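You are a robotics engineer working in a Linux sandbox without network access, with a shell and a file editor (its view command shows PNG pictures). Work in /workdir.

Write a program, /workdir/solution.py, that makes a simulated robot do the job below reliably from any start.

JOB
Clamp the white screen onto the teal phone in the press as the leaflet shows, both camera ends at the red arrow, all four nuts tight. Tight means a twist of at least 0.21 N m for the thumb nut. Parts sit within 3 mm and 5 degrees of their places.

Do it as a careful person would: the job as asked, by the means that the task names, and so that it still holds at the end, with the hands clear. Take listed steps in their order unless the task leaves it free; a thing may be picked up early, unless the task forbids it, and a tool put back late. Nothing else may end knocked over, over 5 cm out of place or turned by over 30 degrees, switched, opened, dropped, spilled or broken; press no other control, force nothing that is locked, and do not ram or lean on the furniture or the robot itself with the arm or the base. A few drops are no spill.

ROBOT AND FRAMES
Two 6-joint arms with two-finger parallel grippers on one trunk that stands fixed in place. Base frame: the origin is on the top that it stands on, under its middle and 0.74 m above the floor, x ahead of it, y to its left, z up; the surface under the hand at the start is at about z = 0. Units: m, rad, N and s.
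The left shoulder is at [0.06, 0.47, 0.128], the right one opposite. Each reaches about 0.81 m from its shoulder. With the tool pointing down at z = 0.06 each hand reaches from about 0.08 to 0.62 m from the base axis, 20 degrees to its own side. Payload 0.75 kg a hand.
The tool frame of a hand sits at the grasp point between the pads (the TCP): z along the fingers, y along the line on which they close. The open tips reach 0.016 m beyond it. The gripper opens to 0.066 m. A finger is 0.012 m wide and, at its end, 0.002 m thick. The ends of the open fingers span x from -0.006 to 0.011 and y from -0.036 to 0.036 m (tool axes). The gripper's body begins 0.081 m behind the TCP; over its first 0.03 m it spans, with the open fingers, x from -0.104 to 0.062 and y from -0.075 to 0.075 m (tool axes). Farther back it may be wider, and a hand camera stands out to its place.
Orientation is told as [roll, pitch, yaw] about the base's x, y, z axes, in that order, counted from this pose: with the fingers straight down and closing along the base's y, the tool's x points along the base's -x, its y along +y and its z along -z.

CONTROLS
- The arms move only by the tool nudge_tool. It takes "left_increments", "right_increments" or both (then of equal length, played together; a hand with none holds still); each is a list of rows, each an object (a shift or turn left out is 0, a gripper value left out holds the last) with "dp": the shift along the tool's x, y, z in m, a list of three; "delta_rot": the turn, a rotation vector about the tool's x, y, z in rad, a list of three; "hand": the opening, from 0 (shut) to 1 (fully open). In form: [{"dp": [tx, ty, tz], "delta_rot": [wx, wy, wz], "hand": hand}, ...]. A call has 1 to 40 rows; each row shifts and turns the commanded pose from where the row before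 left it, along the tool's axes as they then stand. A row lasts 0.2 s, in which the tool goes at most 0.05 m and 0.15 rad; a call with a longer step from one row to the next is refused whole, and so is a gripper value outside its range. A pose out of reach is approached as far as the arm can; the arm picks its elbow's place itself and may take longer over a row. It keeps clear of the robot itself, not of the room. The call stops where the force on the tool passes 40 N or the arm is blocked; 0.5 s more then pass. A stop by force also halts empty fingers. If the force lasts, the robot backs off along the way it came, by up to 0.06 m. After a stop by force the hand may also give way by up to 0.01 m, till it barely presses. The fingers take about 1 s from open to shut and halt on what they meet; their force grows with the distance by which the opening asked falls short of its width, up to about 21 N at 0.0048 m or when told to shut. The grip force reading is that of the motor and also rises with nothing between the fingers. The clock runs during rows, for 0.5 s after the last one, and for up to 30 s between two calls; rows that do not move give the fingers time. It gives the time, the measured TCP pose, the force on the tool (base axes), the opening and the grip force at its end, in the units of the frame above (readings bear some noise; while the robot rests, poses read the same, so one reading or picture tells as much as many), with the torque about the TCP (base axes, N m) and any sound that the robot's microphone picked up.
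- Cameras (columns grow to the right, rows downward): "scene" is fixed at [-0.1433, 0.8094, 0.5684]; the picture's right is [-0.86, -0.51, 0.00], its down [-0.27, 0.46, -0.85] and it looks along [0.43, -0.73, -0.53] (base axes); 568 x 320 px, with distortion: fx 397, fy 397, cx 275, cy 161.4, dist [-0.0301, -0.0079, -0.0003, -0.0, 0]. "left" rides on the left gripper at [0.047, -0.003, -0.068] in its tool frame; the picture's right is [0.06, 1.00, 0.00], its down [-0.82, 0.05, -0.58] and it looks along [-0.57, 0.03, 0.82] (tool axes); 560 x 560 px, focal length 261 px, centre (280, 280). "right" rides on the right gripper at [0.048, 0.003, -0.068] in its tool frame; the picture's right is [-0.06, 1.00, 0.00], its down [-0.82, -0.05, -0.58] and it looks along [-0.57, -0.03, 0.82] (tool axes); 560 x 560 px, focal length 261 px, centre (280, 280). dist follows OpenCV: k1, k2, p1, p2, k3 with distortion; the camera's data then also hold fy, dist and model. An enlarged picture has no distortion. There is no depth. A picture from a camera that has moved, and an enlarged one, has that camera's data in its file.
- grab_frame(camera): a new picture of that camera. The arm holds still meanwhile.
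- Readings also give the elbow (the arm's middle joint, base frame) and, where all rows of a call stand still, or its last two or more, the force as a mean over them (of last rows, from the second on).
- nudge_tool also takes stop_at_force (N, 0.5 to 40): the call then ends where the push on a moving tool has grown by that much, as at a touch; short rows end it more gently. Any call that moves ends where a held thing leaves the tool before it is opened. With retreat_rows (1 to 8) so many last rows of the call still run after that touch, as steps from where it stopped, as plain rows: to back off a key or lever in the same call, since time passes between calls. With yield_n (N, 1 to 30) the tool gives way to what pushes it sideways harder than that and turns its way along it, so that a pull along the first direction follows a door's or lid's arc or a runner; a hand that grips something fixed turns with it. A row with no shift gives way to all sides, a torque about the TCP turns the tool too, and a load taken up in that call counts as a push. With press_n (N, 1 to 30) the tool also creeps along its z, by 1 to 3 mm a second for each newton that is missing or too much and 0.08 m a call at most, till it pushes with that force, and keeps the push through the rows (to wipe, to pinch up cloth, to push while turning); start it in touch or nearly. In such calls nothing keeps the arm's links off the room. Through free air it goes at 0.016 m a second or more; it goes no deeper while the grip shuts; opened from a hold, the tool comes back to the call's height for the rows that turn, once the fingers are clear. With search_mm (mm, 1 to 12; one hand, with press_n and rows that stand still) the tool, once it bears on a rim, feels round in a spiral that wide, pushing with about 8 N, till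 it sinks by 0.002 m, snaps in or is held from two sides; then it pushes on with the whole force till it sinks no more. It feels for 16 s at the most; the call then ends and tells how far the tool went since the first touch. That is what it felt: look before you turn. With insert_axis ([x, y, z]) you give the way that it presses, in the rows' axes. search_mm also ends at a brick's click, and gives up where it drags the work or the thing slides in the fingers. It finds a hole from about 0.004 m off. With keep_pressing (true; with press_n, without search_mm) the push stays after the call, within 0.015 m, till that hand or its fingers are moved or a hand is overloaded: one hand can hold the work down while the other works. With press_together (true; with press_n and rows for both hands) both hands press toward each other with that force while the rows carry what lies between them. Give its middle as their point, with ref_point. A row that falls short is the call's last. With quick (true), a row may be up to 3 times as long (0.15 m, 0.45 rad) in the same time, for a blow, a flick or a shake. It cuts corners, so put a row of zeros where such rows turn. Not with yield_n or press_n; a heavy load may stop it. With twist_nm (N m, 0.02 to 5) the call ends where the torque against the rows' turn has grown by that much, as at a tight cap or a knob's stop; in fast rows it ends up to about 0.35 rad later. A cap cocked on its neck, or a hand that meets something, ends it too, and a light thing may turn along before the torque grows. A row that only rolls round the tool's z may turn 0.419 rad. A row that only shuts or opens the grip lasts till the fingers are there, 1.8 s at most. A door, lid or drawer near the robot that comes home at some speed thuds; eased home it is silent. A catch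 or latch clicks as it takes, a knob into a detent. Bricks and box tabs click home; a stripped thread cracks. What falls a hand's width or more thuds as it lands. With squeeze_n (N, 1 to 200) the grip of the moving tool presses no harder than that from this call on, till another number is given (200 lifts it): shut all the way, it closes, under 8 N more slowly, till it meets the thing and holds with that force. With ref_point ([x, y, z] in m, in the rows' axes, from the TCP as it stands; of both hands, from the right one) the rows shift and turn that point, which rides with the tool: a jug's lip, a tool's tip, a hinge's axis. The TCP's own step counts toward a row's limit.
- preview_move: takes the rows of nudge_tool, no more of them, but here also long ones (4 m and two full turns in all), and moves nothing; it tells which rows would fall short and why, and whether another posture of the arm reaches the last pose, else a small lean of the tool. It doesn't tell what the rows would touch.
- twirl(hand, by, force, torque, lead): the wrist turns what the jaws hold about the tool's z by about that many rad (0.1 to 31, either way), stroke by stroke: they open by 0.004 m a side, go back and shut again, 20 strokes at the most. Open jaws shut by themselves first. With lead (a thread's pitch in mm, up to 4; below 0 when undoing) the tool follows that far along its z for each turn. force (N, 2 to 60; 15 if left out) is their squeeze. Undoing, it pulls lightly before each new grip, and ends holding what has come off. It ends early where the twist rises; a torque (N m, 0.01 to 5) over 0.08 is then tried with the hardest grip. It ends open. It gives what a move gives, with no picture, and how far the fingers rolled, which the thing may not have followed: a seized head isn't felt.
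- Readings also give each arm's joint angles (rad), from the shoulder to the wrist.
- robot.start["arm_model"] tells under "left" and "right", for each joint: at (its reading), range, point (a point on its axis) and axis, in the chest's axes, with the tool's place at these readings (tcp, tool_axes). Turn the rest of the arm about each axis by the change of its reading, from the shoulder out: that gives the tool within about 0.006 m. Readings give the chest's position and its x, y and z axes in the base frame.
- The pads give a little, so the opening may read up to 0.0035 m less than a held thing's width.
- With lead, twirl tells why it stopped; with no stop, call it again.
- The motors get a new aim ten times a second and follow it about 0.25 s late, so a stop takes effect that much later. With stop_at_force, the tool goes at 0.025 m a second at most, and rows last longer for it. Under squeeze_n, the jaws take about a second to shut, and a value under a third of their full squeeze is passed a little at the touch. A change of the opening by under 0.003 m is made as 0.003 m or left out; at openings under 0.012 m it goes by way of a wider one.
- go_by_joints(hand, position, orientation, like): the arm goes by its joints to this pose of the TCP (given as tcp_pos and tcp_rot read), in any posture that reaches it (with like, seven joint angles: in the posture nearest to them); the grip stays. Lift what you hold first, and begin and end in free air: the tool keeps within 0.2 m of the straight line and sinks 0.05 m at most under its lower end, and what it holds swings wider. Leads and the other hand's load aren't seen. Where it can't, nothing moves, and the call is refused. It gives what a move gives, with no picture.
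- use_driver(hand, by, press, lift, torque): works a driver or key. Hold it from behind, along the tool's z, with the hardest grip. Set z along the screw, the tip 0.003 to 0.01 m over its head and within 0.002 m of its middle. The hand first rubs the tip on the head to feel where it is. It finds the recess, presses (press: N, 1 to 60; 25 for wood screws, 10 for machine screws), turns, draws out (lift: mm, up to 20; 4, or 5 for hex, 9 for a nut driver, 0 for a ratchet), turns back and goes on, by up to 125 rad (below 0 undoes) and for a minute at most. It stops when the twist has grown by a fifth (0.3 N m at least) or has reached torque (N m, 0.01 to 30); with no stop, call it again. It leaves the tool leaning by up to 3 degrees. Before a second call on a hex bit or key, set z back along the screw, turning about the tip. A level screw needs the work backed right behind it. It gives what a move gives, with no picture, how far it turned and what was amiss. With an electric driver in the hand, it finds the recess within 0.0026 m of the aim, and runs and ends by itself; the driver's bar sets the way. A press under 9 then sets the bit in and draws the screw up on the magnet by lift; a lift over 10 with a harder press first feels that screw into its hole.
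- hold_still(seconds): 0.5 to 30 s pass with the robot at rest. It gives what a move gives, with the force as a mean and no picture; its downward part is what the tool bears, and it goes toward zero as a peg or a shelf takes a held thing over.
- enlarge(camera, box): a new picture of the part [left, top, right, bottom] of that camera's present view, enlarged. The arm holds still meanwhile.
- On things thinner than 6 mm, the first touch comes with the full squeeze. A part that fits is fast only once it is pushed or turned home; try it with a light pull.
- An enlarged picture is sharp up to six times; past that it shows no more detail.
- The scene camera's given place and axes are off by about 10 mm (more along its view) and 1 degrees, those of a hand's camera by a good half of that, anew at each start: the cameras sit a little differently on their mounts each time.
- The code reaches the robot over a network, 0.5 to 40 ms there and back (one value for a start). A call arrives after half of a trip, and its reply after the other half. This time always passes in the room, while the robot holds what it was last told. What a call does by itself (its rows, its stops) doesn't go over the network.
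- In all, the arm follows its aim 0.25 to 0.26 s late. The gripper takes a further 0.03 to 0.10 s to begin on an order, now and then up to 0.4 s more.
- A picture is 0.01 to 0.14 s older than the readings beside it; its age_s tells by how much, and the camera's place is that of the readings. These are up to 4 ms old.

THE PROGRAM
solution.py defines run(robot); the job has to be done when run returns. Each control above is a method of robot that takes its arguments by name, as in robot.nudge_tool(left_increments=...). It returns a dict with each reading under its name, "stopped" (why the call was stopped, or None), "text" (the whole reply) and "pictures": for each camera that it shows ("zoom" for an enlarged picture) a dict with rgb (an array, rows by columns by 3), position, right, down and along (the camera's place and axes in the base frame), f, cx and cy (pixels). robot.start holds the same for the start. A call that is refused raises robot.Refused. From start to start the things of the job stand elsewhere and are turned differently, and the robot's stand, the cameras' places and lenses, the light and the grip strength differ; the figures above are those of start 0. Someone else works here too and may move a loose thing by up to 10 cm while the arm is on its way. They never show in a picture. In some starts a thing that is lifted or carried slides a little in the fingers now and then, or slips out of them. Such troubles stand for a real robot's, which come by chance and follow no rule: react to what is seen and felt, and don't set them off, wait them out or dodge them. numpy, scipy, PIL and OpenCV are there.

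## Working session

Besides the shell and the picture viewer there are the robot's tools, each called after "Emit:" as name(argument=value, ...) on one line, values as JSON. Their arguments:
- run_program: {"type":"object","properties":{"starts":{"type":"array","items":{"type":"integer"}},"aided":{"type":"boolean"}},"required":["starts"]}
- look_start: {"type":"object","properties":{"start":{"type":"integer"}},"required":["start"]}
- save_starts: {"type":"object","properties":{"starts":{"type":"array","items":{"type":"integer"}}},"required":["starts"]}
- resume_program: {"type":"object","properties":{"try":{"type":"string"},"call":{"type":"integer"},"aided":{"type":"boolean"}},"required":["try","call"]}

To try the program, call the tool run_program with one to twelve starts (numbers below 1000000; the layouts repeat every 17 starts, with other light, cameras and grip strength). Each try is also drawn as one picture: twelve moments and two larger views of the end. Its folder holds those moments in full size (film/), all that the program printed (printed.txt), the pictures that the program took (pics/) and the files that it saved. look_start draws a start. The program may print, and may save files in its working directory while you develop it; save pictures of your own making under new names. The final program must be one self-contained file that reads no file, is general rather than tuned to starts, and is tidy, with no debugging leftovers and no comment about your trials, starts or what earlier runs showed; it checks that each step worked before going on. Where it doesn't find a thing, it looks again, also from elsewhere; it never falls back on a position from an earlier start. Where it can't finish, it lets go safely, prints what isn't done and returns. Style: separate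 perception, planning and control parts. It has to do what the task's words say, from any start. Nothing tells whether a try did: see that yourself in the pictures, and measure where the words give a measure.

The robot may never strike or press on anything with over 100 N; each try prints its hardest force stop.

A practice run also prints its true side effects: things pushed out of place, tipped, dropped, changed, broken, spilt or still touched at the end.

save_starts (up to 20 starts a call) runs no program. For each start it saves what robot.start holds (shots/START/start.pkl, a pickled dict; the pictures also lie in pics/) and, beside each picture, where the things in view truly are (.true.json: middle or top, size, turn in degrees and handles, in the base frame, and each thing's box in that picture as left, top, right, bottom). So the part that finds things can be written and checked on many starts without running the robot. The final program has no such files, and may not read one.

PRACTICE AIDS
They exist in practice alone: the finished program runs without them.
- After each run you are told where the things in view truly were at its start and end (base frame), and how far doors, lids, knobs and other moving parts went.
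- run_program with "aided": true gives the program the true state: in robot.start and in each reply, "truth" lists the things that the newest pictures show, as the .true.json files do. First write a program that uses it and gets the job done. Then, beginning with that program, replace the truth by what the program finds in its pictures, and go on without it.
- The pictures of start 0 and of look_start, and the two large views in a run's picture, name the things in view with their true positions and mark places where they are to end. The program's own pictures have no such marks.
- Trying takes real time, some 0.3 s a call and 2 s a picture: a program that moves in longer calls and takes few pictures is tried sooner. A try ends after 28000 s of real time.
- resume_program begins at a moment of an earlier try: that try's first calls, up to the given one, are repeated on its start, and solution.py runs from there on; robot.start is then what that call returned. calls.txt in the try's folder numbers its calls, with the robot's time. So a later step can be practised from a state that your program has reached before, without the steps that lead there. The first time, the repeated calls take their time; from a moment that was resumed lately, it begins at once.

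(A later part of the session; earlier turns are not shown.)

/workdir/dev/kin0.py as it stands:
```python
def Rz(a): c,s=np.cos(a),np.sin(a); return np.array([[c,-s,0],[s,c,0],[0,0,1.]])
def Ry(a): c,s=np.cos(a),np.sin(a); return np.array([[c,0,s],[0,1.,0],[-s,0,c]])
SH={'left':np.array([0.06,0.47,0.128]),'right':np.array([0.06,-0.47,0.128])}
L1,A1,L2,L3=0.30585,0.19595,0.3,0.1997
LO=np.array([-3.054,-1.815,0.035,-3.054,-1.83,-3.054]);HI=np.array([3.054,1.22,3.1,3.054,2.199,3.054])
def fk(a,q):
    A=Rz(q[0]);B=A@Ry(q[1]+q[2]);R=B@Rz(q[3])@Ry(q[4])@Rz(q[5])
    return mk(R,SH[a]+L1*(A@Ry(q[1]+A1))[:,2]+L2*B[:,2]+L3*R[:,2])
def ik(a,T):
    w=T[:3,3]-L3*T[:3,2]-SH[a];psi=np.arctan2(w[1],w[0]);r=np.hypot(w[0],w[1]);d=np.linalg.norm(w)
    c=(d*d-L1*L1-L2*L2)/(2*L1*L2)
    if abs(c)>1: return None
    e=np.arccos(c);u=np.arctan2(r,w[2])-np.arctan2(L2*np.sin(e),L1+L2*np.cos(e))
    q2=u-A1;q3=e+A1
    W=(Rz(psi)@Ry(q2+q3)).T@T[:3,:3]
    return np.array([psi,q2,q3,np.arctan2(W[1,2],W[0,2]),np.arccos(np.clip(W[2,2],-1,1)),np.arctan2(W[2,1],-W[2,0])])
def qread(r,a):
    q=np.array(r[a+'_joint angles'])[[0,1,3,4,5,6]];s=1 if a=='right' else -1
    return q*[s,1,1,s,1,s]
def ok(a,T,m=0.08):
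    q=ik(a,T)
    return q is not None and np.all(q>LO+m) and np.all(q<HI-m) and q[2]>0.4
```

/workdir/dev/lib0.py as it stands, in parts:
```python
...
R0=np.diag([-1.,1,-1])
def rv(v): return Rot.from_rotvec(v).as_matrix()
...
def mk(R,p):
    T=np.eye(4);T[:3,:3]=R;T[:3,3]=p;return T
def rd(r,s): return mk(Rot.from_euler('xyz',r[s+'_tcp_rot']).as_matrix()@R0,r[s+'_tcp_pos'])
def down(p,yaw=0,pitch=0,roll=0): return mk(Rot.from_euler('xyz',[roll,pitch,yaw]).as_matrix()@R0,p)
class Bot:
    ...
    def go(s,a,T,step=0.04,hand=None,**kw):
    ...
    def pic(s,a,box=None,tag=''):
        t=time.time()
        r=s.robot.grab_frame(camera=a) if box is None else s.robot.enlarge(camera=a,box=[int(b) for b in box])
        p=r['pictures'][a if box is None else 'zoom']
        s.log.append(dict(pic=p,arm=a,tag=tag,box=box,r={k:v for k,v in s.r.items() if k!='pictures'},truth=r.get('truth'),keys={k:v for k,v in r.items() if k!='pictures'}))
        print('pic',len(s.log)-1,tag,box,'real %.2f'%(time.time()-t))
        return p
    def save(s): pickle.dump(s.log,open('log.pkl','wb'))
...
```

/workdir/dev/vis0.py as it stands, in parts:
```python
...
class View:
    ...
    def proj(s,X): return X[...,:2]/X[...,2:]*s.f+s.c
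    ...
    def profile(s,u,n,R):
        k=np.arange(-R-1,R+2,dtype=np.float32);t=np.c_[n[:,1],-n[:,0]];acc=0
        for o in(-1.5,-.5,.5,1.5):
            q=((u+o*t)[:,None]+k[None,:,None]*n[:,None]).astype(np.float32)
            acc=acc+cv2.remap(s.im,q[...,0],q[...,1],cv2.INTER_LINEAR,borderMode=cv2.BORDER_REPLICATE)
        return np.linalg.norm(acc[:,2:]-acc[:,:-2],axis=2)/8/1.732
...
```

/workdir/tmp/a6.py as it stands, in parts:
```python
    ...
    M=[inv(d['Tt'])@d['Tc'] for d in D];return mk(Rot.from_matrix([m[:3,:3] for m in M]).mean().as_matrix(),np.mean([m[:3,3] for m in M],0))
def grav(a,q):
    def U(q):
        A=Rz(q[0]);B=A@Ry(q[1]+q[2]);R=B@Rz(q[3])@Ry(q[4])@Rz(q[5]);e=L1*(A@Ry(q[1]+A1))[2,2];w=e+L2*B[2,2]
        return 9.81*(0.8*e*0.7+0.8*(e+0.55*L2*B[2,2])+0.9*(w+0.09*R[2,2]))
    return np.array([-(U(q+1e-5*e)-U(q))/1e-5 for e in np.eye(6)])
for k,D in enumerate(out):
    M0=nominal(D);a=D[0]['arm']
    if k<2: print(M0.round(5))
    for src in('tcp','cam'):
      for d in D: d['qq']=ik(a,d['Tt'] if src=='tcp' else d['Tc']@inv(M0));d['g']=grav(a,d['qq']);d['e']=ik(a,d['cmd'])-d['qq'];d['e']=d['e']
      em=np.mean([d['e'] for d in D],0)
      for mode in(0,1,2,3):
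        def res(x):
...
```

View /workdir/tmp/b.png

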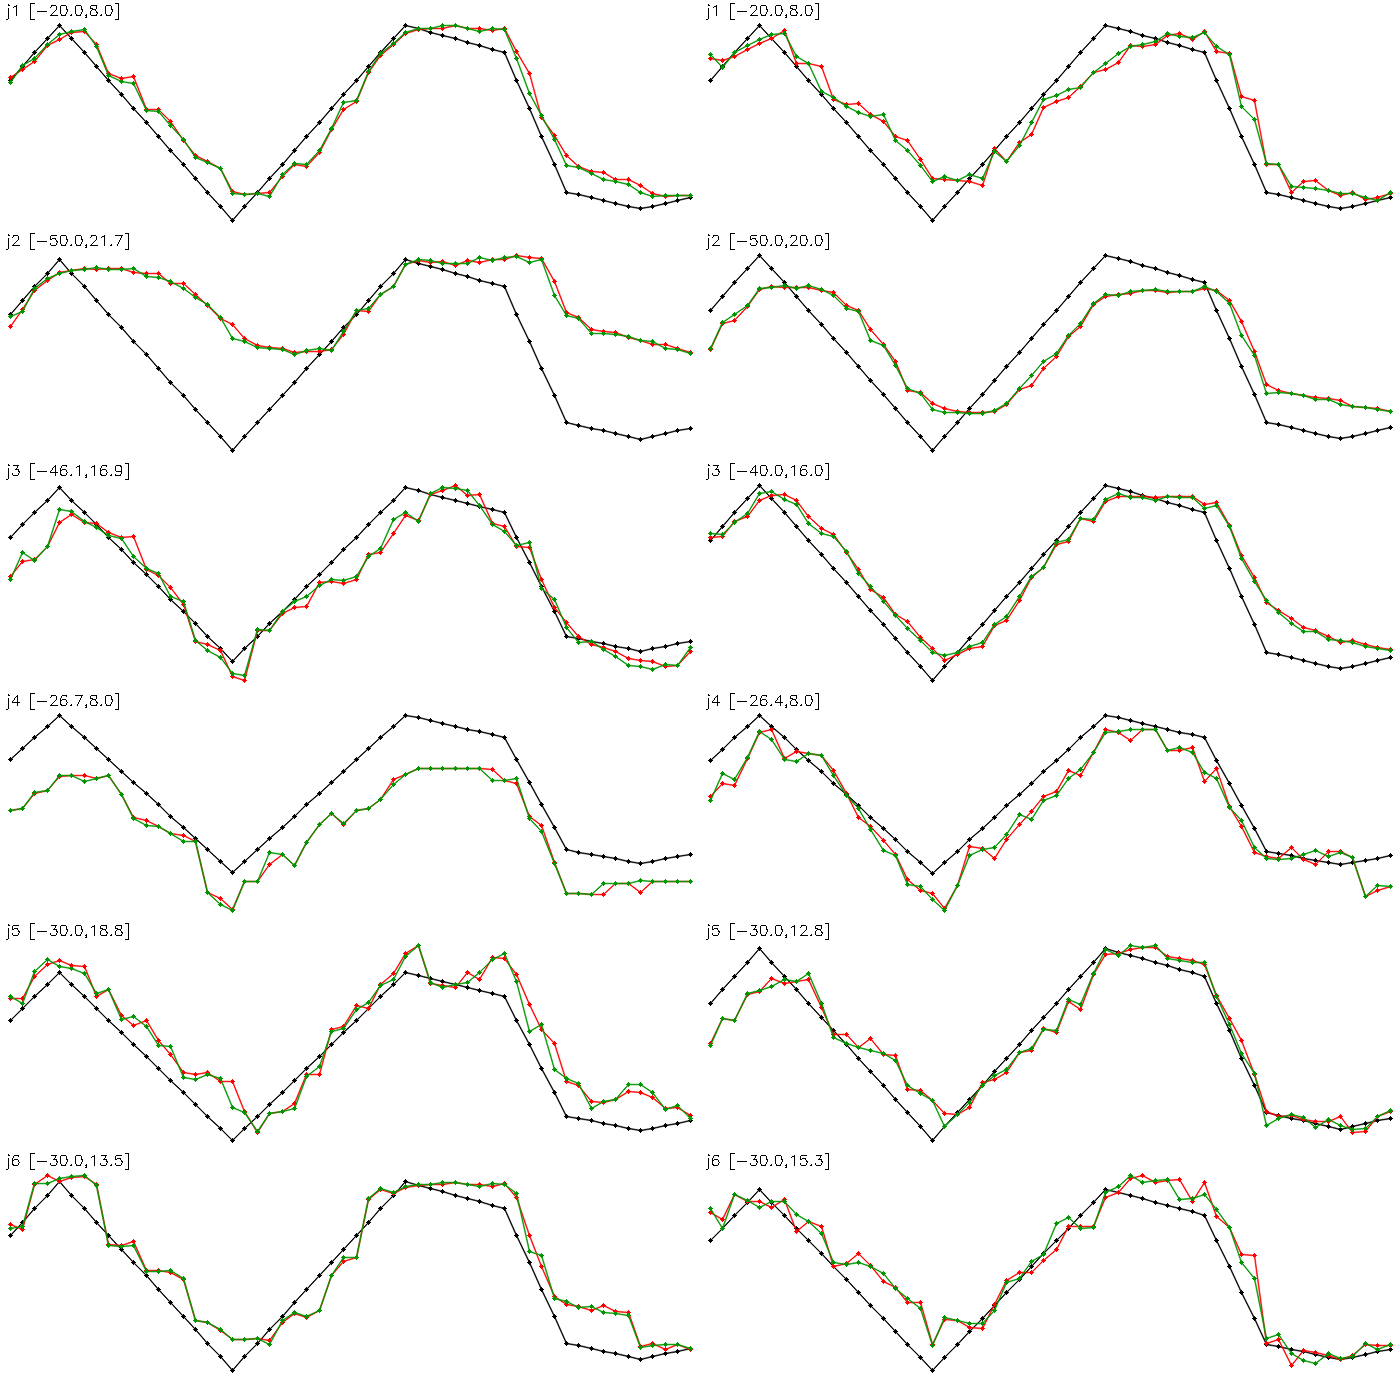

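View /workdir/tmp/a.png

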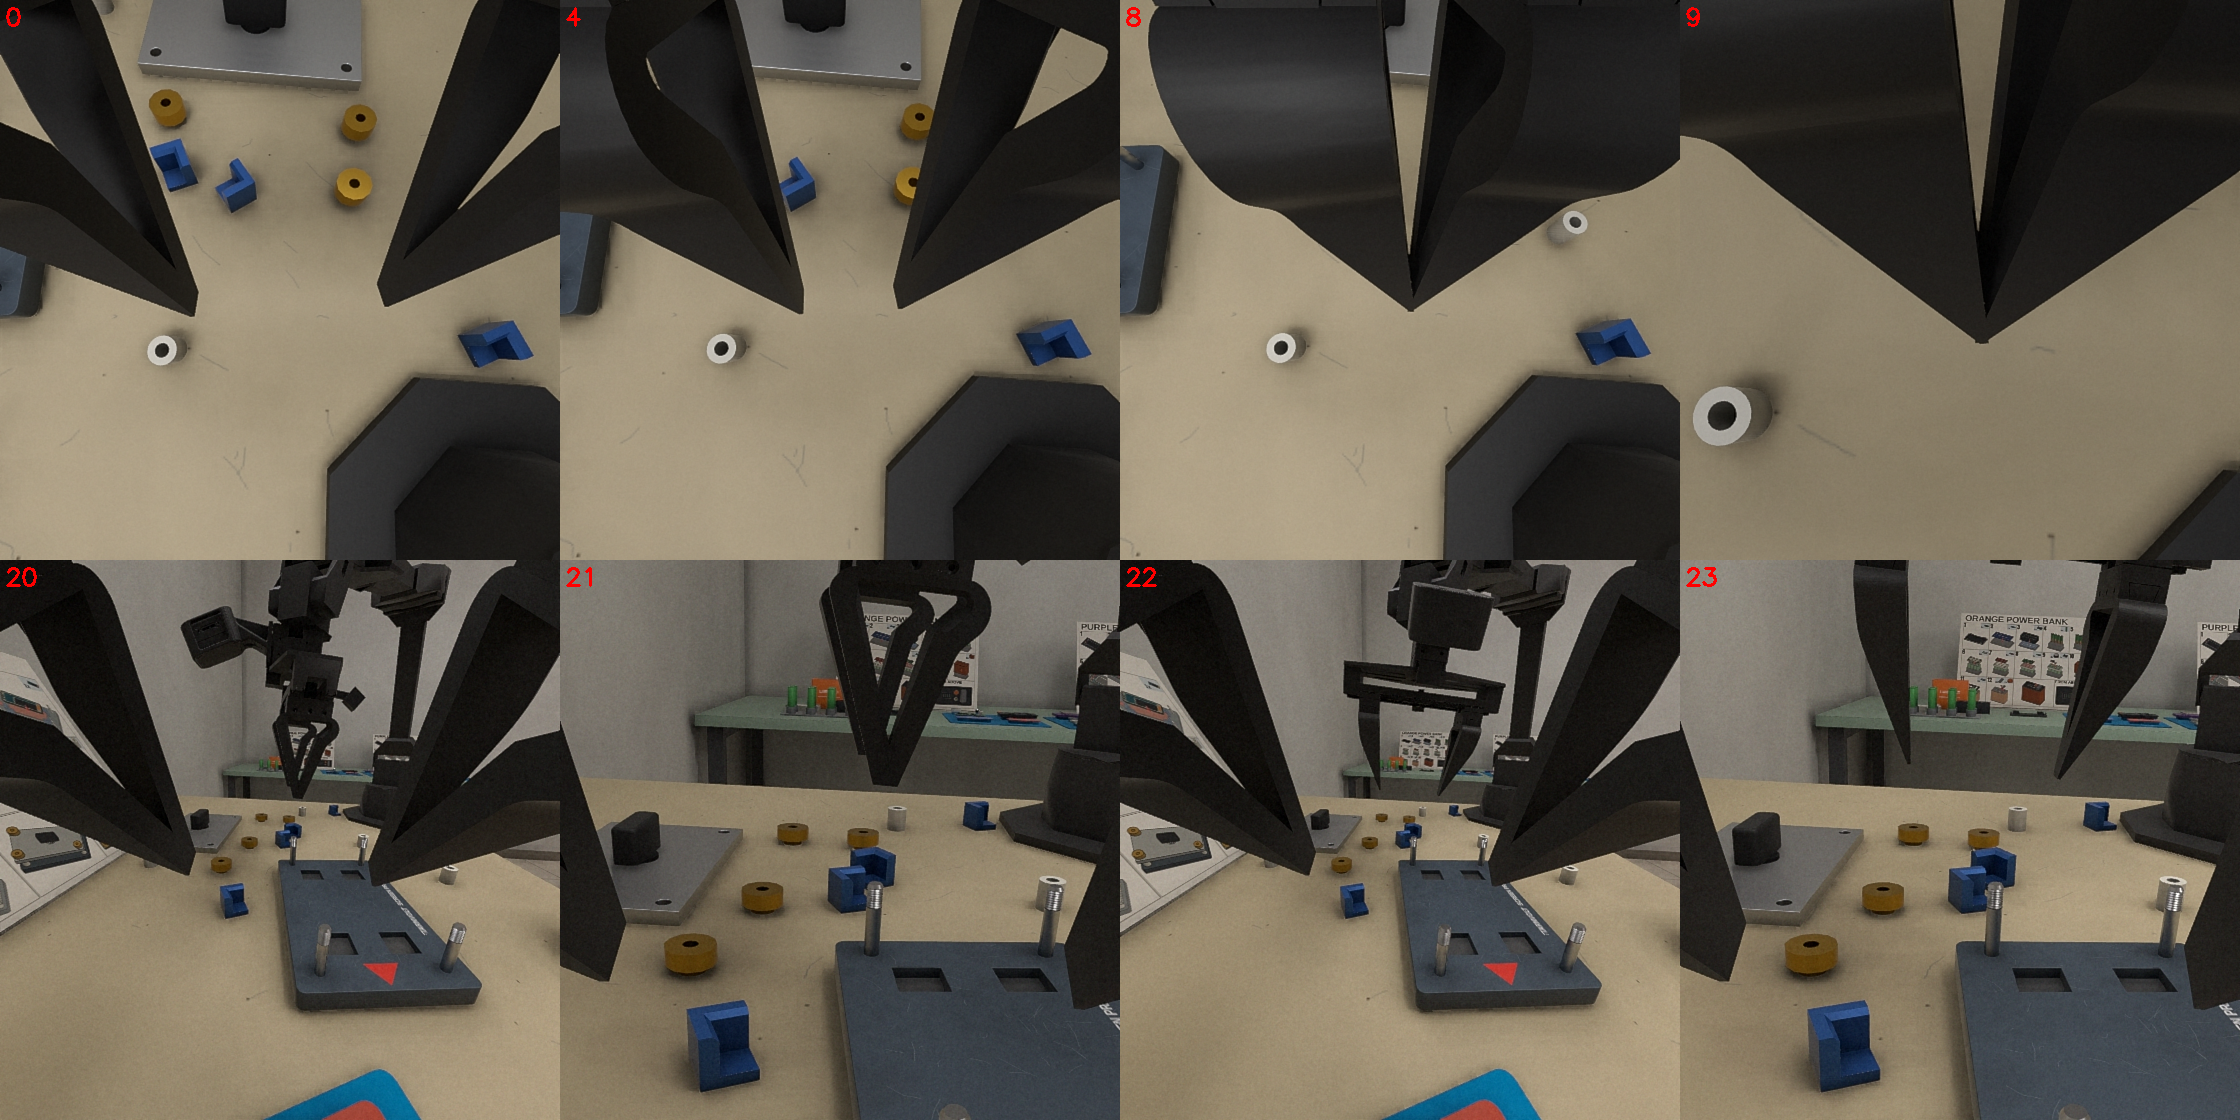

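```bash
cd /workdir; cat > tmp/a8.py <<'E'
exec(open('/workdir/dev/lib0.py').read())
log=pickle.load(open('runs/006_start9/log.pkl','rb'))
print([ (l['r'][l['arm']+'_finger_gap']) for l in log[:20:2]])
def br(i): return (255*(np.ascontiguousarray(log[i]['pic']['rgb'][::-1,::-1])/255.)**0.5).astype(np.uint8)
Image.fromarray(np.vstack([np.hstack([br(0),br(1),br(5)]),np.hstack([br(10),br(11),br(17)])])).save('tmp/a.png')
E
python3 tmp/a8.py
```

```text
[0.0661, 0.05, 0.0329, 0.0199, 0.0, 0.0661, 0.05, 0.0329, 0.0199, 0.0]
```

View /workdir/tmp/a.png

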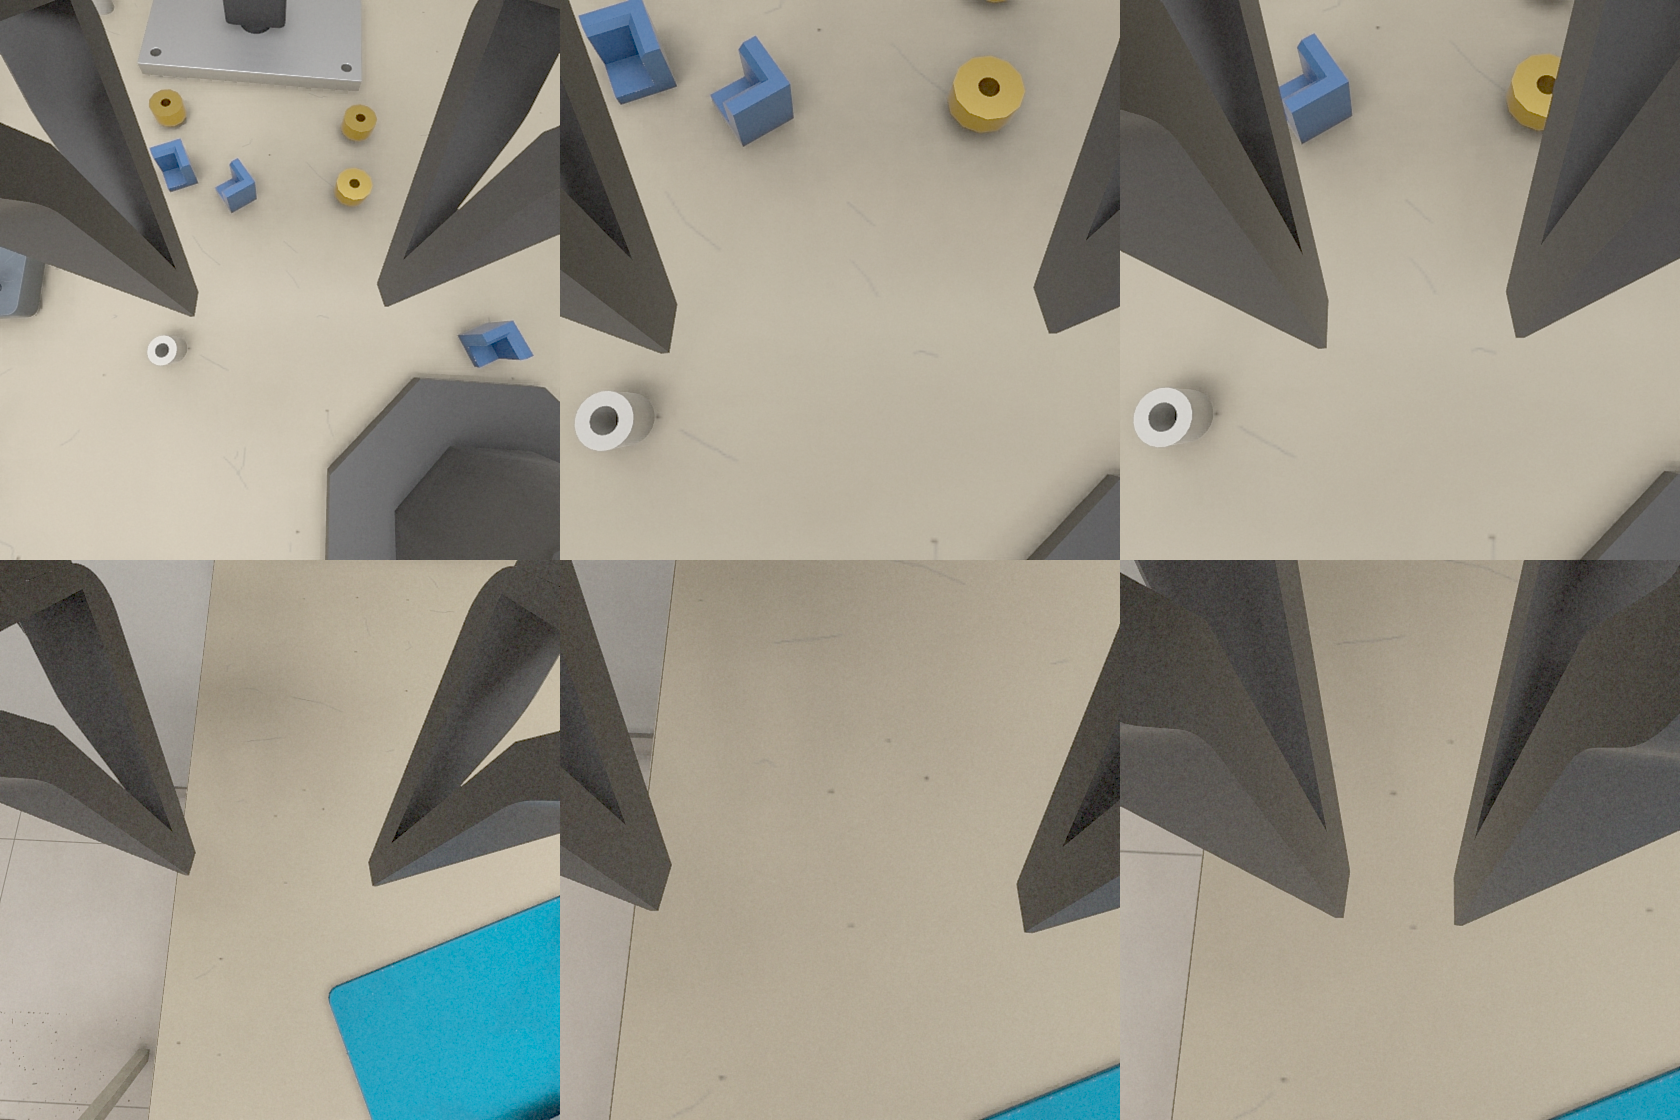

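```bash
cd /workdir; cat > tmp/a9.py <<'E'
for f in('lib0','kin0','vis0'): exec(open(f'/workdir/dev/{f}.py').read())
from scipy.optimize import least_squares
out=pickle.load(open('tmp/poses.pkl','rb'))
def nominal(D):
    M=[inv(d['Tt'])@d['Tc'] for d in D];return mk(Rot.from_matrix([m[:3,:3] for m in M]).mean().as_matrix(),np.mean([m[:3,3] for m in M],0))
M0={'left':nominal(out[0]+out[2]),'right':nominal(out[1]+out[3])}
def pts(p,gap):
    xb,xf,zt,y0,t,bx,by,fx,fy,ty=p;P=[];D=[]
    for s in(1,-1):
        B=np.array([xb,y0,zt]);F=np.array([xf,y0+ty,zt]);O=np.array([xf,y0+t,zt])
        for a,d,lo,hi,n in((B,np.array([bx,by,-1]),2,50,20),(B,F-B,.15,.85,8),(O,np.array([fx,fy,-1]),2,36,16)):
            for k in np.linspace(lo,hi,n): P.append((a+d*k+[0,gap*500,0])*[1,s,1]*1e-3);D.append(d*[1,s,1]/np.linalg.norm(d))
    return np.array(P),np.array(D)
def match(v,T,P,D,R):
    X,u,n=v.geo(T,P,D);g=v.profile(u,n,R+1);j=g[:,1:-1].argmax(1);i=np.arange(len(u));a,b,c=g[i,j],g[i,j+1],g[i,j+2]
    d=j-R+np.clip(0.5*(a-c)/np.minimum(a-2*b+c,-1e-6),-1,1)
    return u+d[:,None]*n,n,(b>8)&(u.min(1)>5)&(u.max(1)<555)
log=pickle.load(open('runs/006_start9/log.pkl','rb'))
groups=[('right',[(View(l['pic']),l['r']['right_finger_gap']) for l in log[:8]]),('left',[(View(l['pic']),l['r']['left_finger_gap']) for l in log[10:18]])]
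for s in range(17):
    d=pickle.load(open(f'shots/{s}/start.pkl','rb'))
    for a in('left','right'): groups.append((a,[(View(d['pictures'][a]),0.066)]))
p=np.array([-6,4,16,0,1,-0.15,0.03,0.55,0.3,0.]);X=np.zeros((len(groups),6))
def tips(v):
    m=cv2.morphologyEx((v.rgb.max(2)<58).astype(np.uint8),cv2.MORPH_OPEN,np.ones((3,3)));n,lab=cv2.connectedComponents(m);return m
# coarse start: grid over the camera's shift
for k,(a,vs) in enumerate(groups):
    v,gap=vs[0];P,D=pts(p,gap);dt=cv2.GaussianBlur(v.im.mean(2),(0,0),1.5);gy,gx=np.gradient(dt);best=(-1,)
    _,u,n=v.geo(inv(M0[a]),P,D)
    for t in np.mgrid[-14:15:1,-14:15:1,-16:17:2].reshape(3,-1).T*1e-3:
        u=v.proj(ap(inv(M0[a]),P)-t).round().astype(int).clip(0,559);sc=np.minimum(abs(gx[u[:,1],u[:,0]]*n[:,0]+gy[u[:,1],u[:,0]]*n[:,1]),15).sum()
        if sc>best[0]: best=(sc,t)
    X[k,:3]=best[1]
for R in(14,10,8,5,3,2,2):
    obs=[[ (v,gap,*match(v,inv(M0[a]@tw(X[k])),*pts(p,gap),int(R*v.f/260))) for v,gap in vs] for k,(a,vs) in enumerate(groups)]
    def res(x):
        r=[];cache={}
        for k,o in enumerate(obs):
            xx=x[10+6*k:16+6*k];T=inv(M0[groups[k][0]]@tw(xx))
            for v,gap,m,n,ok in o:
                if gap not in cache: cache[gap]=pts(x[:10],gap)[0]
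                e=((m-v.proj(ap(T,cache[gap])))*n).sum(1)*ok;r.append(e/np.sqrt(1+(e/(.2*R))**2)/0.5)
            r.append(xx/[.005,.005,.005,.008,.008,.008])
        return np.concatenate(r+[[(x[2]-16)/0.3]])
    s=least_squares(res,np.r_[p,X.ravel()],x_scale='jac',max_nfev=4);p=s.x[:10];X=s.x[10:].reshape(-1,6)
    print(R,p.round(3),s.cost)
print((X*[1e3,1e3,1e3,57.3,57.3,57.3]).round(1)[[0,1,16,17,20,21]]);print(X[2:].mean(0)*1e3,X[2:].std(0)*1e3)
for k,o in enumerate(obs):
    T=inv(M0[groups[k][0]]@tw(X[k]));print([round(np.median(abs(((m-v.proj(ap(T,pts(p,gap)[0])))*n).sum(1))[ok]),2).item() for v,gap,m,n,ok in o],end='')
print(M0)
E
time python3 tmp/a9.py
```

```text
14 [-3.088  6.501 16.162  0.116  5.983 -0.366  0.108  0.392 -0.448 -0.233] 12048.870236202318
10 [-2.789  5.928 16.178  0.013  5.996 -0.364  0.101  0.42  -0.411  0.079] 4803.501437865877
8 [-2.852  5.919 16.185  0.039  5.868 -0.36   0.099  0.425 -0.377  0.07 ] 3003.6071298038537
5 [-2.846  5.942 16.185  0.021  5.578 -0.363  0.101  0.416 -0.337  0.05 ] 1238.5658674973813
3 [-2.881  5.89  16.183  0.025  5.459 -0.363  0.101  0.41  -0.3    0.048] 502.75474597500437
2 [-2.883  5.911 16.181  0.023  5.362 -0.364  0.101  0.402 -0.269  0.044] 299.49079639348946
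2 [-2.879  5.979 16.182  0.022  5.178 -0.364  0.101  0.391 -0.235  0.043] 308.1193696322844
[[  3.9  -6.    1.1  -0.8  -0.3  -0.2]
 [ -0.9  -1.   -2.4   0.1   0.5   0. ]
 [  1.8  -0.4   6.2   0.    0.3   0.2]
 [  0.8   2.3 -12.1  -0.1  -0.4  -0.1]
 [ -0.7  -1.2  -2.1  -0.    0.4   0.1]
 [  3.6  -5.9   1.3  -0.7  -0.1  -0.3]]
[-0.4453  1.0624 -1.1876  0.075  -1.0576  0.728 ] [3.8999 3.809  5.9693 5.4879 5.7936 4.936 ]
[0.12, 0.14, 0.15, 0.06, 0.16, 0.05, 0.08, 0.11][0.11, 0.16, 0.12, 0.06, 0.13, 0.04, 0.06, 0.11][0.07][0.08][0.08][0.05][0.11][0.1][0.1][0.07][0.04][0.07][0.05][0.07][0.06][0.09][0.13][0.08][0.06][0.06][0.07][0.08][0.06][0.05][0.08][0.08][0.07][0.07][0.05][0.07][0.06][0.12][0.06][0.41][0.08][0.06]{'left': array([[ 0.0606, -0.8163, -0.5745,  0.0469],
       [ 0.9982,  0.0498,  0.0345, -0.0026],
       [ 0.0004, -0.5755,  0.8178, -0.0679],
       [ 0.    ,  0.    ,  0.    ,  1.    ]]), 'right': array([[-0.0591, -0.8169, -0.5737,  0.0471],
       [ 0.9983, -0.0483, -0.034 ,  0.0028],
       [ 0.0001, -0.5747,  0.8184, -0.068 ],
       [ 0.    ,  0.    ,  0.    ,  1.    ]])}
real	0m50.317s
user	0m55.022s
sys	0m0.444s
```

```bash
cd /workdir; sed -i 's/p=np.array(\[-6,4,16,0,1,-0.15,0.03,0.55,0.3,0.\])/p=np.array([-2.9,5.9,16.1,0,1.2,-0.364,0.1,0.55,0.3,0.04])/; s/max_nfev=4/max_nfev=12/; s/for R in(14,10,8,5,3,2,2)/for R in(14,8,5,3,2,2)/' tmp/a9.py; time python3 tmp/a9.py | head -20
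```

```text
14 [-2.49   7.672 16.133  0.011 11.125 -0.363  0.101  0.237 -1.14   0.088] 8019.113448537924
8 [-2.599  6.91  16.125  0.019 10.895 -0.363  0.101  0.345 -0.977  0.06 ] 3182.9192729111865
5 [-2.6    6.229 16.125  0.018  8.109 -0.365  0.102  0.379 -0.846  0.041] 1330.3133124669087
3 [-2.603  6.293 16.126  0.021  8.443 -0.365  0.102  0.384 -0.823  0.037] 451.5749809033138
2 [-2.613  6.124 16.126  0.021  7.252 -0.364  0.102  0.398 -0.746  0.034] 255.92801596112903
2 [-2.61   6.25  16.126  0.022  7.184 -0.364  0.102  0.393 -0.75   0.036] 245.0245708464715
[[  3.9  -6.3   0.9  -0.9  -0.3  -0.2]
 [ -0.9  -1.3  -2.5   0.    0.5   0. ]
 [  2.3  -0.7   6.   -0.1   0.1   0.3]
 [  0.9   2.1 -12.3  -0.1  -0.4  -0.1]
 [ -0.7  -1.4  -2.3  -0.1   0.4   0. ]
 [  3.8  -6.2   1.1  -0.8  -0.2  -0.2]]
[-0.2244  0.7987 -0.8057  0.1819 -0.8218  0.4195] [3.261  3.7915 5.6546 5.2556 4.4369 5.0056]
[0.12, 0.11, 0.14, 0.06, 0.15, 0.04, 0.07, 0.11][0.1, 0.12, 0.12, 0.04, 0.14, 0.05, 0.05, 0.12][0.07][0.07][0.07][0.04][0.08][0.06][0.07][0.06][0.04][0.05][0.06][0.05][0.05][0.07][0.08][0.06][0.07][0.05][0.05][0.08][0.06][0.05][0.08][0.07][0.05][0.06][0.04][0.04][0.04][0.09][0.06][0.08][0.09][0.07]{'left': array([[ 0.0606, -0.8163, -0.5745,  0.0469],
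       [ 0.9982,  0.0498,  0.0345, -0.0026],
       [ 0.0004, -0.5755,  0.8178, -0.0679],
       [ 0.    ,  0.    ,  0.    ,  1.    ]]), 'right': array([[-0.0591, -0.8169, -0.5737,  0.0471],
       [ 0.9983, -0.0483, -0.034 ,  0.0028],
       [ 0.0001, -0.5747,  0.8184, -0.068 ],
       [ 0.    ,  0.    ,  0.    ,  1.    ]])}
real	1m42.344s
user	1m57.977s
sys	0m0.406s
```

```bash
cd /workdir; cat > tmp/a10.py <<'E'
for f in('lib0','kin0','vis0'): exec(open(f'/workdir/dev/{f}.py').read())
log=pickle.load(open('runs/006_start9/log.pkl','rb'))
M=np.array([[-0.0591,-0.8169,-0.5737,0.0471],[0.9983,-0.0483,-0.034,0.0028],[0.0001,-0.5747,0.8184,-0.068],[0,0,0,1]])@tw(np.array([3.9e-3,-6.3e-3,.9e-3,*np.radians([-.9,-.3,-.2])]))
# silhouette on the camera side of each finger: fit a line per picture, intersect the planes
for side in(1,-1):
    pl=[]
    for i in(0,2,4,6,8):
        v=View(log[i]['pic']);gap=log[i]['r']['right_finger_gap'];g=v.im.mean(2);tip=v.proj(ap(inv(M),np.array([[6e-3,side*gap/2,.016]])))[0];U=[]
        for x in (tip[0]+side*np.arange(8,105)).astype(int):
            y0=int(tip[1])-3;col=g[y0:y0+110,x];d=-np.gradient(col);j=np.argmax(d*(np.roll(col,-3)<115));U.append([x,y0+j+0.5*(d[j-1]-d[j+1])/(d[j-1]-2*d[j]+d[j+1])])
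        L=cv2.fitLine(np.float32(U),cv2.DIST_WELSCH,0.5,.001,.001).ravel();a=np.r_[(L[2:]-v.c)/v.f,1];n=M[:3,:3]@np.cross(a,np.r_[L[:2],0]);n/=np.linalg.norm(n)
        pl.append(np.r_[n,-n@(M[:3,3]-[0,side*gap/2,0])*1e3])
    pl=np.array(pl)
    for z in(16.1,-13.9): s=np.linalg.lstsq(pl[:,:2],-pl[:,3]-pl[:,2]*z,rcond=None);print(side,z,s[0],s[1])
# outline of the rest: carve a voxel grid with all the silhouettes
G=np.mgrid[-40:50:1.,-3:30:1.,-66:18:1.].reshape(3,-1).T;keep=np.ones(len(G),bool);seen=np.zeros(len(G))
ML=np.array([[0.0606,-0.8163,-0.5745,0.0469],[0.9982,0.0498,0.0345,-0.0026],[0.0004,-0.5755,0.8178,-0.0679],[0,0,0,1]])@tw(np.array([-.9e-3,-1.3e-3,-2.5e-3,0,.008,0]))
for i in range(0,20,2):
    v=View(log[i]['pic']);a=log[i]['arm'];gap=log[i]['r'][a+'_finger_gap'];dark=ndimage.binary_fill_holes(np.pad(v.rgb.max(2)<85,((0,1),(0,0)),constant_values=True))[:-1]
    for side in(1,-1):
        X=ap(inv(M if a=='right' else ML),(G+[0,gap*500,0])*[1e-3,side*1e-3,1e-3]);u=v.proj(X).round().astype(int);ins=(X[:,2]>.003)&(u.min(1)>=0)&(u.max(1)<560);u=u.clip(0,559)
        keep&=~ins|dark[u[:,1],u[:,0]]
for z in range(16,-50,-6):
    k=G[keep&(G[:,2]==z)]
    if len(k): print(z,'x',k[:,0].min(),k[:,0].max(),'y',k[:,1].min(),k[:,1].max())
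E
python3 tmp/a10.py
```

```text
1 16.1 [ 8.6255 -0.5301] [0.1387]
1 -13.9 [14.4086 13.0598] [0.1444]
-1 16.1 [8.4921 1.1782] [0.1098]
-1 -13.9 [ 14.4161 -12.3032] [0.0897]
16 x -40.0 7.0 y 1.0 29.0
10 x -40.0 9.0 y 0.0 29.0
4 x -40.0 12.0 y 0.0 29.0
-2 x -40.0 13.0 y 0.0 29.0
-8 x -40.0 16.0 y 0.0 29.0
-14 x -40.0 18.0 y -1.0 29.0
-20 x -40.0 20.0 y -1.0 29.0
-26 x -40.0 22.0 y -1.0 29.0
-32 x -40.0 24.0 y 0.0 29.0
-38 x -40.0 26.0 y -1.0 29.0
-44 x -40.0 49.0 y -1.0 29.0
```

```bash
cd /workdir; sed -i 's/p=np.array(\[-2.9,5.9,16.1,0,1.2,-0.364,0.1,0.55,0.3,0.04\])/p=np.array([-2.6,8.5,16.1,0,-0.85,-0.364,0.1,0.195,0.45,0.04])/; s/for R in(14,8,5,3,2,2)/for R in(12,5,3,2)/; s/(O,np.array(\[fx,fy,-1\]),2,36,16)/(O,np.array([fx,fy,-1]),4,34,16)/; s/max_nfev=12/max_nfev=6/' tmp/a9.py; time python3 tmp/a9.py | head -12
```

```text
12 [-2.562  7.257 16.131  0.036  1.783 -0.363  0.101  0.195  0.458  0.058] 2002.245179912838
5 [-2.556  7.146 16.129  0.016  2.158 -0.363  0.101  0.201  0.438  0.063] 302.41838928425364
3 [-2.54   7.15  16.131  0.015  2.186 -0.363  0.101  0.201  0.436  0.065] 208.65335449407263
2 [-2.539  7.133 16.132  0.016  2.229 -0.363  0.101  0.202  0.434  0.067] 179.51567224058832
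[[  4.   -6.3   0.9  -0.8  -0.3  -0.1]
 [ -1.   -1.3  -2.6  -0.    0.6  -0. ]
 [  1.7  -0.8   6.    0.    0.4   0.2]
 [  1.2   2.  -12.3  -0.1  -0.6  -0. ]
 [ -1.1  -1.4  -2.3  -0.    0.6  -0. ]
 [  4.   -6.3   1.1  -0.8  -0.4  -0.2]]
[-0.2388  0.7634 -0.8506  0.2115 -0.6848  0.3255] [3.3276 3.8052 5.6518 6.0456 7.5292 5.2023]
[0.07, 0.15, 0.11, 0.08, 0.14, 0.08, 0.11, 0.12][0.07, 0.15, 0.07, 0.11, 0.1, 0.08, 0.08, 0.12][0.06][0.07][0.05][0.05][0.05][0.06][0.06][0.05][0.05][0.04][0.1][0.04][0.06][0.06][0.08][0.04][0.03][0.06][0.04][0.05][0.06][0.04][0.04][0.07][0.05][0.05][0.05][0.04][0.08][0.05][0.08][0.07][0.08][0.05]{'left': array([[ 0.0606, -0.8163, -0.5745,  0.0469],
real	0m42.654s
user	0m47.195s
sys	0m0.310s
```

```bash
cd /workdir; cat > tmp/a11.py <<'E'
src=open('tmp/a6.py').read().replace("for src in('tcp','cam')","for src in('cam',)").replace("for mode in(0,1,2,3)","for mode in(3,)").replace("enumerate(out)","enumerate(out[:2])")
src+="\n        CAL[a]=(M0.round(6).tolist(),x.round(6).tolist())\n"
CAL={};exec(src)
g=src[src.index('def grav'):src.index('for k,D in')]
open('dev/cal9.py','w').write('CAL='+repr(CAL)+'\n'+g+'''
def truecam(a,Tc):
    M0,x=map(np.array,CAL[a]);q=ik(a,Tc@np.linalg.inv(M0));t=lambda x:mk(rv(x[3:]),x[:3])
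    return t(x[27:33])@fk(a,q+x[:6]+x[15:21]*grav(a,q))@M0@t(x[6:12])
''')
E
python3 tmp/a11.py >/dev/null; cat > dev/e4.py <<'E'
import io,contextlib
def run(robot):
    with contextlib.redirect_stdout(open('out.txt','w')):
        run2(robot)
def run2(robot):
    b=Bot(robot); S=robot.start
    b.go('left',down([0.3,0.35,0.2],-0.3));b.go('right',down([0.3,-0.35,0.2],0.3))
    jobs=[('right','block',[0.351,-0.048,0.012],-64,0.022,0.12),('right','sleeve',[0.169,-0.258,0.011],0,0.02,0.12),('right','nut',[0.388,-0.135,0.008],-144,0.022,0.12),('right','plate',[0.47,-0.29,0.02],-90,0.13,0.2),
      ('left','pad',[0.254,0.173,0.013],-67,0.07,0.15),('left','bezel',[0.335,0.208,0.012],-67,0.07,0.15),('left','cushion',[0.416,0.242,0.014],-67,0.07,0.15),('left','screen',[0.277,0.346,0.012],-67,0.07,0.15),('left','phone',[0.196,0.312,0.014],-67,0.07,0.15)]
    for a,name,c,oy,rad,dist in jobs:
        c=np.array(c);psi=np.arctan2(*(c-SH[a])[1::-1]);n=0
        for dy,pitch,k in((-1.9,0,1),(-1.1,-0.45,1.1),(-0.4,0.3,1),(0.1,-0.7,1.25),(0.6,0,1),(1.2,-0.4,1.1),(2.0,0.1,1)):
            R=Rz(psi+dy)@Ry(pitch)@R0;v=R@np.array([-0.3,0,0.954])
            if name in('plate',) or a=='left': v=R@np.array([-0.12,0,0.993])
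            T=mk(R,c-v*dist*k-R@[0.047,0,-0.068])
            if not ok(a,T) or T[2,3]<0.045 or T[0,3]>0.47 or np.linalg.norm((T[:3,3]-SH[a])[:2])<0.17: continue
            if name in('block','nut') and T[2,3]<0.085 and T[0,3]<0.325 and T[1,3]>-0.18: continue
            A=b.cmd[a].copy();A[2,3]=max(A[2,3],0.11);b.go(a,A);A=T.copy();A[2,3]=max(A[2,3],0.11);b.go(a,A);b.go(a,T);b.r=robot.hold_still(seconds=0.5)
            Tc=truecam(a,rd(b.r,a)@np.array(CAL[a][0]));X=np.linalg.inv(Tc)@np.r_[c,1];u=X[:2]/X[2]*260.6+280;h=int(min(280,max(47,1.25*rad/X[2]*260.6)))
            lo=np.clip(u-h,0,560-2*h).astype(int);b.pic(a,[*lo,*(lo+2*h)],tag=name);b.log[-1].update(Tc=Tc,To=mk(Rz(np.radians(oy)),[c[0],c[1],0]))
        A=b.cmd[a].copy();A[2,3]=0.13;b.go(a,A);b.go(a,down(A[:3,3],psi))
    b.save()
E
cat dev/lib0.py dev/kin0.py dev/cal9.py dev/e4.py > solution.py
```

```text
Traceback (most recent call last):
  File "/workdir/tmp/a11.py", line 4, in <module>
    g=src[src.index('def grav'):src.index('for k,D in')]
          ~~~~~~~~~^^^^^^^^^^^^
ValueError: substring not found
cat: dev/cal9.py: No such file or directory
```

Emit:
run_program(starts=[9], aided=true)

```text
start 9: the program crashed; ended at 8 s after 6 calls; force stops 0; side effects: none; picture: runs/007_start9/film.png
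truly, at the start (base frame, m): press base middle [0.236, -0.051, 0.028], turned -83.0 degrees; silicone pad middle [0.254, 0.173, 0.013], turned -67.0 degrees; teal phone body middle [0.196, 0.312, 0.014], turned -67.0 degrees; screen bezel middle [0.335, 0.208, 0.012], turned -67.0 degrees; white touch screen middle [0.277, 0.346, 0.012], turned -67.0 degrees; yellow cushion middle [0.416, 0.242, 0.014], turned -67.0 degrees; corner block middle [0.188, -0.478, 0.012], turned -65.0 degrees; spacer sleeve middle [0.084, -0.143, 0.011], turned -140.0 degrees; corner block middle [0.307, -0.241, 0.012], turned -64.0 degrees; spacer sleeve middle [0.169, -0.258, 0.011], turned -45.0 degrees; corner block middle [0.351, -0.048, 0.012], turned -64.0 degrees; spacer sleeve middle [0.488, -0.138, 0.011], turned -130.0 degrees; corner block middle [0.293, -0.289, 0.012], turned -143.0 degrees; spacer sleeve middle [0.272, -0.455, 0.011], turned 175.0 degrees; pressure plate middle [0.47, -0.29, 0.02], turned -90.0 degrees; thumb nut middle [0.388, -0.135, 0.008], turned -144.0 degrees
truly, at the end (base frame, m): press base middle [0.236, -0.051, 0.028], turned -83.0 degrees; silicone pad middle [0.254, 0.173, 0.013], turned -67.0 degrees; teal phone body middle [0.196, 0.312, 0.014], turned -67.0 degrees; screen bezel middle [0.335, 0.208, 0.012], turned -67.0 degrees; white touch screen middle [0.277, 0.346, 0.012], turned -67.0 degrees; yellow cushion middle [0.416, 0.242, 0.014], turned -67.0 degrees; corner block middle [0.188, -0.478, 0.012], turned -65.0 degrees; spacer sleeve middle [0.084, -0.143, 0.011], turned -140.0 degrees; corner block middle [0.307, -0.241, 0.012], turned -64.0 degrees; spacer sleeve middle [0.169, -0.258, 0.011], turned -45.0 degrees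; corner block middle [0.351, -0.048, 0.012], turned -64.0 degrees; spacer sleeve middle [0.488, -0.138, 0.011], turned -130.0 degrees; corner block middle [0.293, -0.289, 0.012], turned -143.0 degrees; spacer sleeve middle [0.272, -0.455, 0.011], turned 175.0 degrees; pressure plate middle [0.47, -0.29, 0.02], turned -90.0 degrees; thumb nut middle [0.388, -0.135, 0.008], turned -144.0 degrees
Traceback (most recent call last):
  File "solution.py", line 69, in run
    run2(robot)
    ~~~~^^^^^^^
  File "solution.py", line 84, in run2
    Tc=truecam(a,rd(b.r,a)@np.array(CAL[a][0]));X=np.linalg.inv(Tc)@np.r_[c,1];u=X[:2]/X[2]*260.6+280;h=int(min(280,max(47,1.25*rad/X[2]*260.6)))
       ^^^^^^^
NameError: name 'truecam' is not defined
```

```bash
cd /workdir; sed -i "s/src\[src.index('def grav'):src.index('for k,D in')\]/open('tmp\/a6.py').read();g=g[g.index('def grav'):g.index('for k,D in')]/" tmp/a11.py; python3 tmp/a11.py >/dev/null; cat dev/lib0.py dev/kin0.py dev/cal9.py dev/e4.py > solution.py; python3 -c "import solution; print(solution.truecam)"
```

```text
<function truecam at 0x7fa072658220>
```

Emit:
run_program(starts=[9], aided=true)

```text
start 9: the program ran to its end; ended at 319 s after 310 calls; force stops 0; side effects: none; picture: runs/008_start9/film.png
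truly, at the start (base frame, m): press base middle [0.236, -0.051, 0.028], turned -83.0 degrees; silicone pad middle [0.254, 0.173, 0.013], turned -67.0 degrees; teal phone body middle [0.196, 0.312, 0.014], turned -67.0 degrees; screen bezel middle [0.335, 0.208, 0.012], turned -67.0 degrees; white touch screen middle [0.277, 0.346, 0.012], turned -67.0 degrees; yellow cushion middle [0.416, 0.242, 0.014], turned -67.0 degrees; corner block middle [0.188, -0.478, 0.012], turned -65.0 degrees; spacer sleeve middle [0.084, -0.143, 0.011], turned -140.0 degrees; corner block middle [0.307, -0.241, 0.012], turned -64.0 degrees; spacer sleeve middle [0.169, -0.258, 0.011], turned -45.0 degrees; corner block middle [0.351, -0.048, 0.012], turned -64.0 degrees; spacer sleeve middle [0.488, -0.138, 0.011], turned -130.0 degrees; corner block middle [0.293, -0.289, 0.012], turned -143.0 degrees; spacer sleeve middle [0.272, -0.455, 0.011], turned 175.0 degrees; pressure plate middle [0.47, -0.29, 0.02], turned -90.0 degrees; thumb nut middle [0.388, -0.135, 0.008], turned -144.0 degrees
truly, at the end (base frame, m): press base middle [0.236, -0.051, 0.028], turned -83.0 degrees; silicone pad middle [0.254, 0.173, 0.013], turned -67.0 degrees; teal phone body middle [0.196, 0.312, 0.014], turned -67.0 degrees; screen bezel middle [0.335, 0.208, 0.012], turned -67.0 degrees; white touch screen middle [0.277, 0.346, 0.012], turned -67.0 degrees; yellow cushion middle [0.416, 0.242, 0.014], turned -67.0 degrees; corner block middle [0.188, -0.478, 0.012], turned -65.0 degrees; spacer sleeve middle [0.084, -0.143, 0.011], turned -140.0 degrees; corner block middle [0.307, -0.241, 0.012], turned -64.0 degrees; spacer sleeve middle [0.169, -0.258, 0.011], turned -45.0 degrees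; corner block middle [0.351, -0.048, 0.012], turned -64.0 degrees; spacer sleeve middle [0.488, -0.138, 0.011], turned -130.0 degrees; corner block middle [0.293, -0.289, 0.012], turned -143.0 degrees; spacer sleeve middle [0.272, -0.455, 0.011], turned 175.0 degrees; pressure plate middle [0.47, -0.29, 0.02], turned -90.0 degrees; thumb nut middle [0.388, -0.135, 0.008], turned -144.0 degrees
```

```bash
cd /workdir; cat > tmp/a12.py <<'E'
exec(open('/workdir/dev/lib0.py').read())
log=pickle.load(open('runs/008_start9/log.pkl','rb'))
print([(i,l['tag']) for i,l in enumerate(log) if i==0 or l['tag']!=log[i-1]['tag']],len(log))
def br(i,s=330):
    im=cv2.resize((255*(np.ascontiguousarray(log[i]['pic']['rgb'][::-1,::-1])/255.)**0.8).astype(np.uint8),(s,s),interpolation=cv2.INTER_AREA);cv2.putText(im,str(i),(5,20),0,.6,(255,0,0),2);return im
rows=[]
for t in('block','sleeve','nut','plate'):
    r=[br(i) for i,l in enumerate(log) if l['tag']==t][:6];r+=[r[0]*0]*(6-len(r));rows.append(np.hstack(r))
Image.fromarray(np.vstack(rows)).save('tmp/a.png')
rows=[]
for t in('bezel','screen','phone'):
    r=[br(i,500) for i,l in enumerate(log) if l['tag']==t];r=[r[1],r[2],r[4],r[-1]];rows.append(np.hstack(r))
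Image.fromarray(np.vstack(rows)).save('tmp/b.png')
E
python3 tmp/a12.py
```

```text
[(0, 'block'), (7, 'sleeve'), (14, 'nut'), (21, 'plate'), (24, 'pad'), (31, 'bezel'), (38, 'cushion'), (45, 'screen'), (52, 'phone')] 58
```

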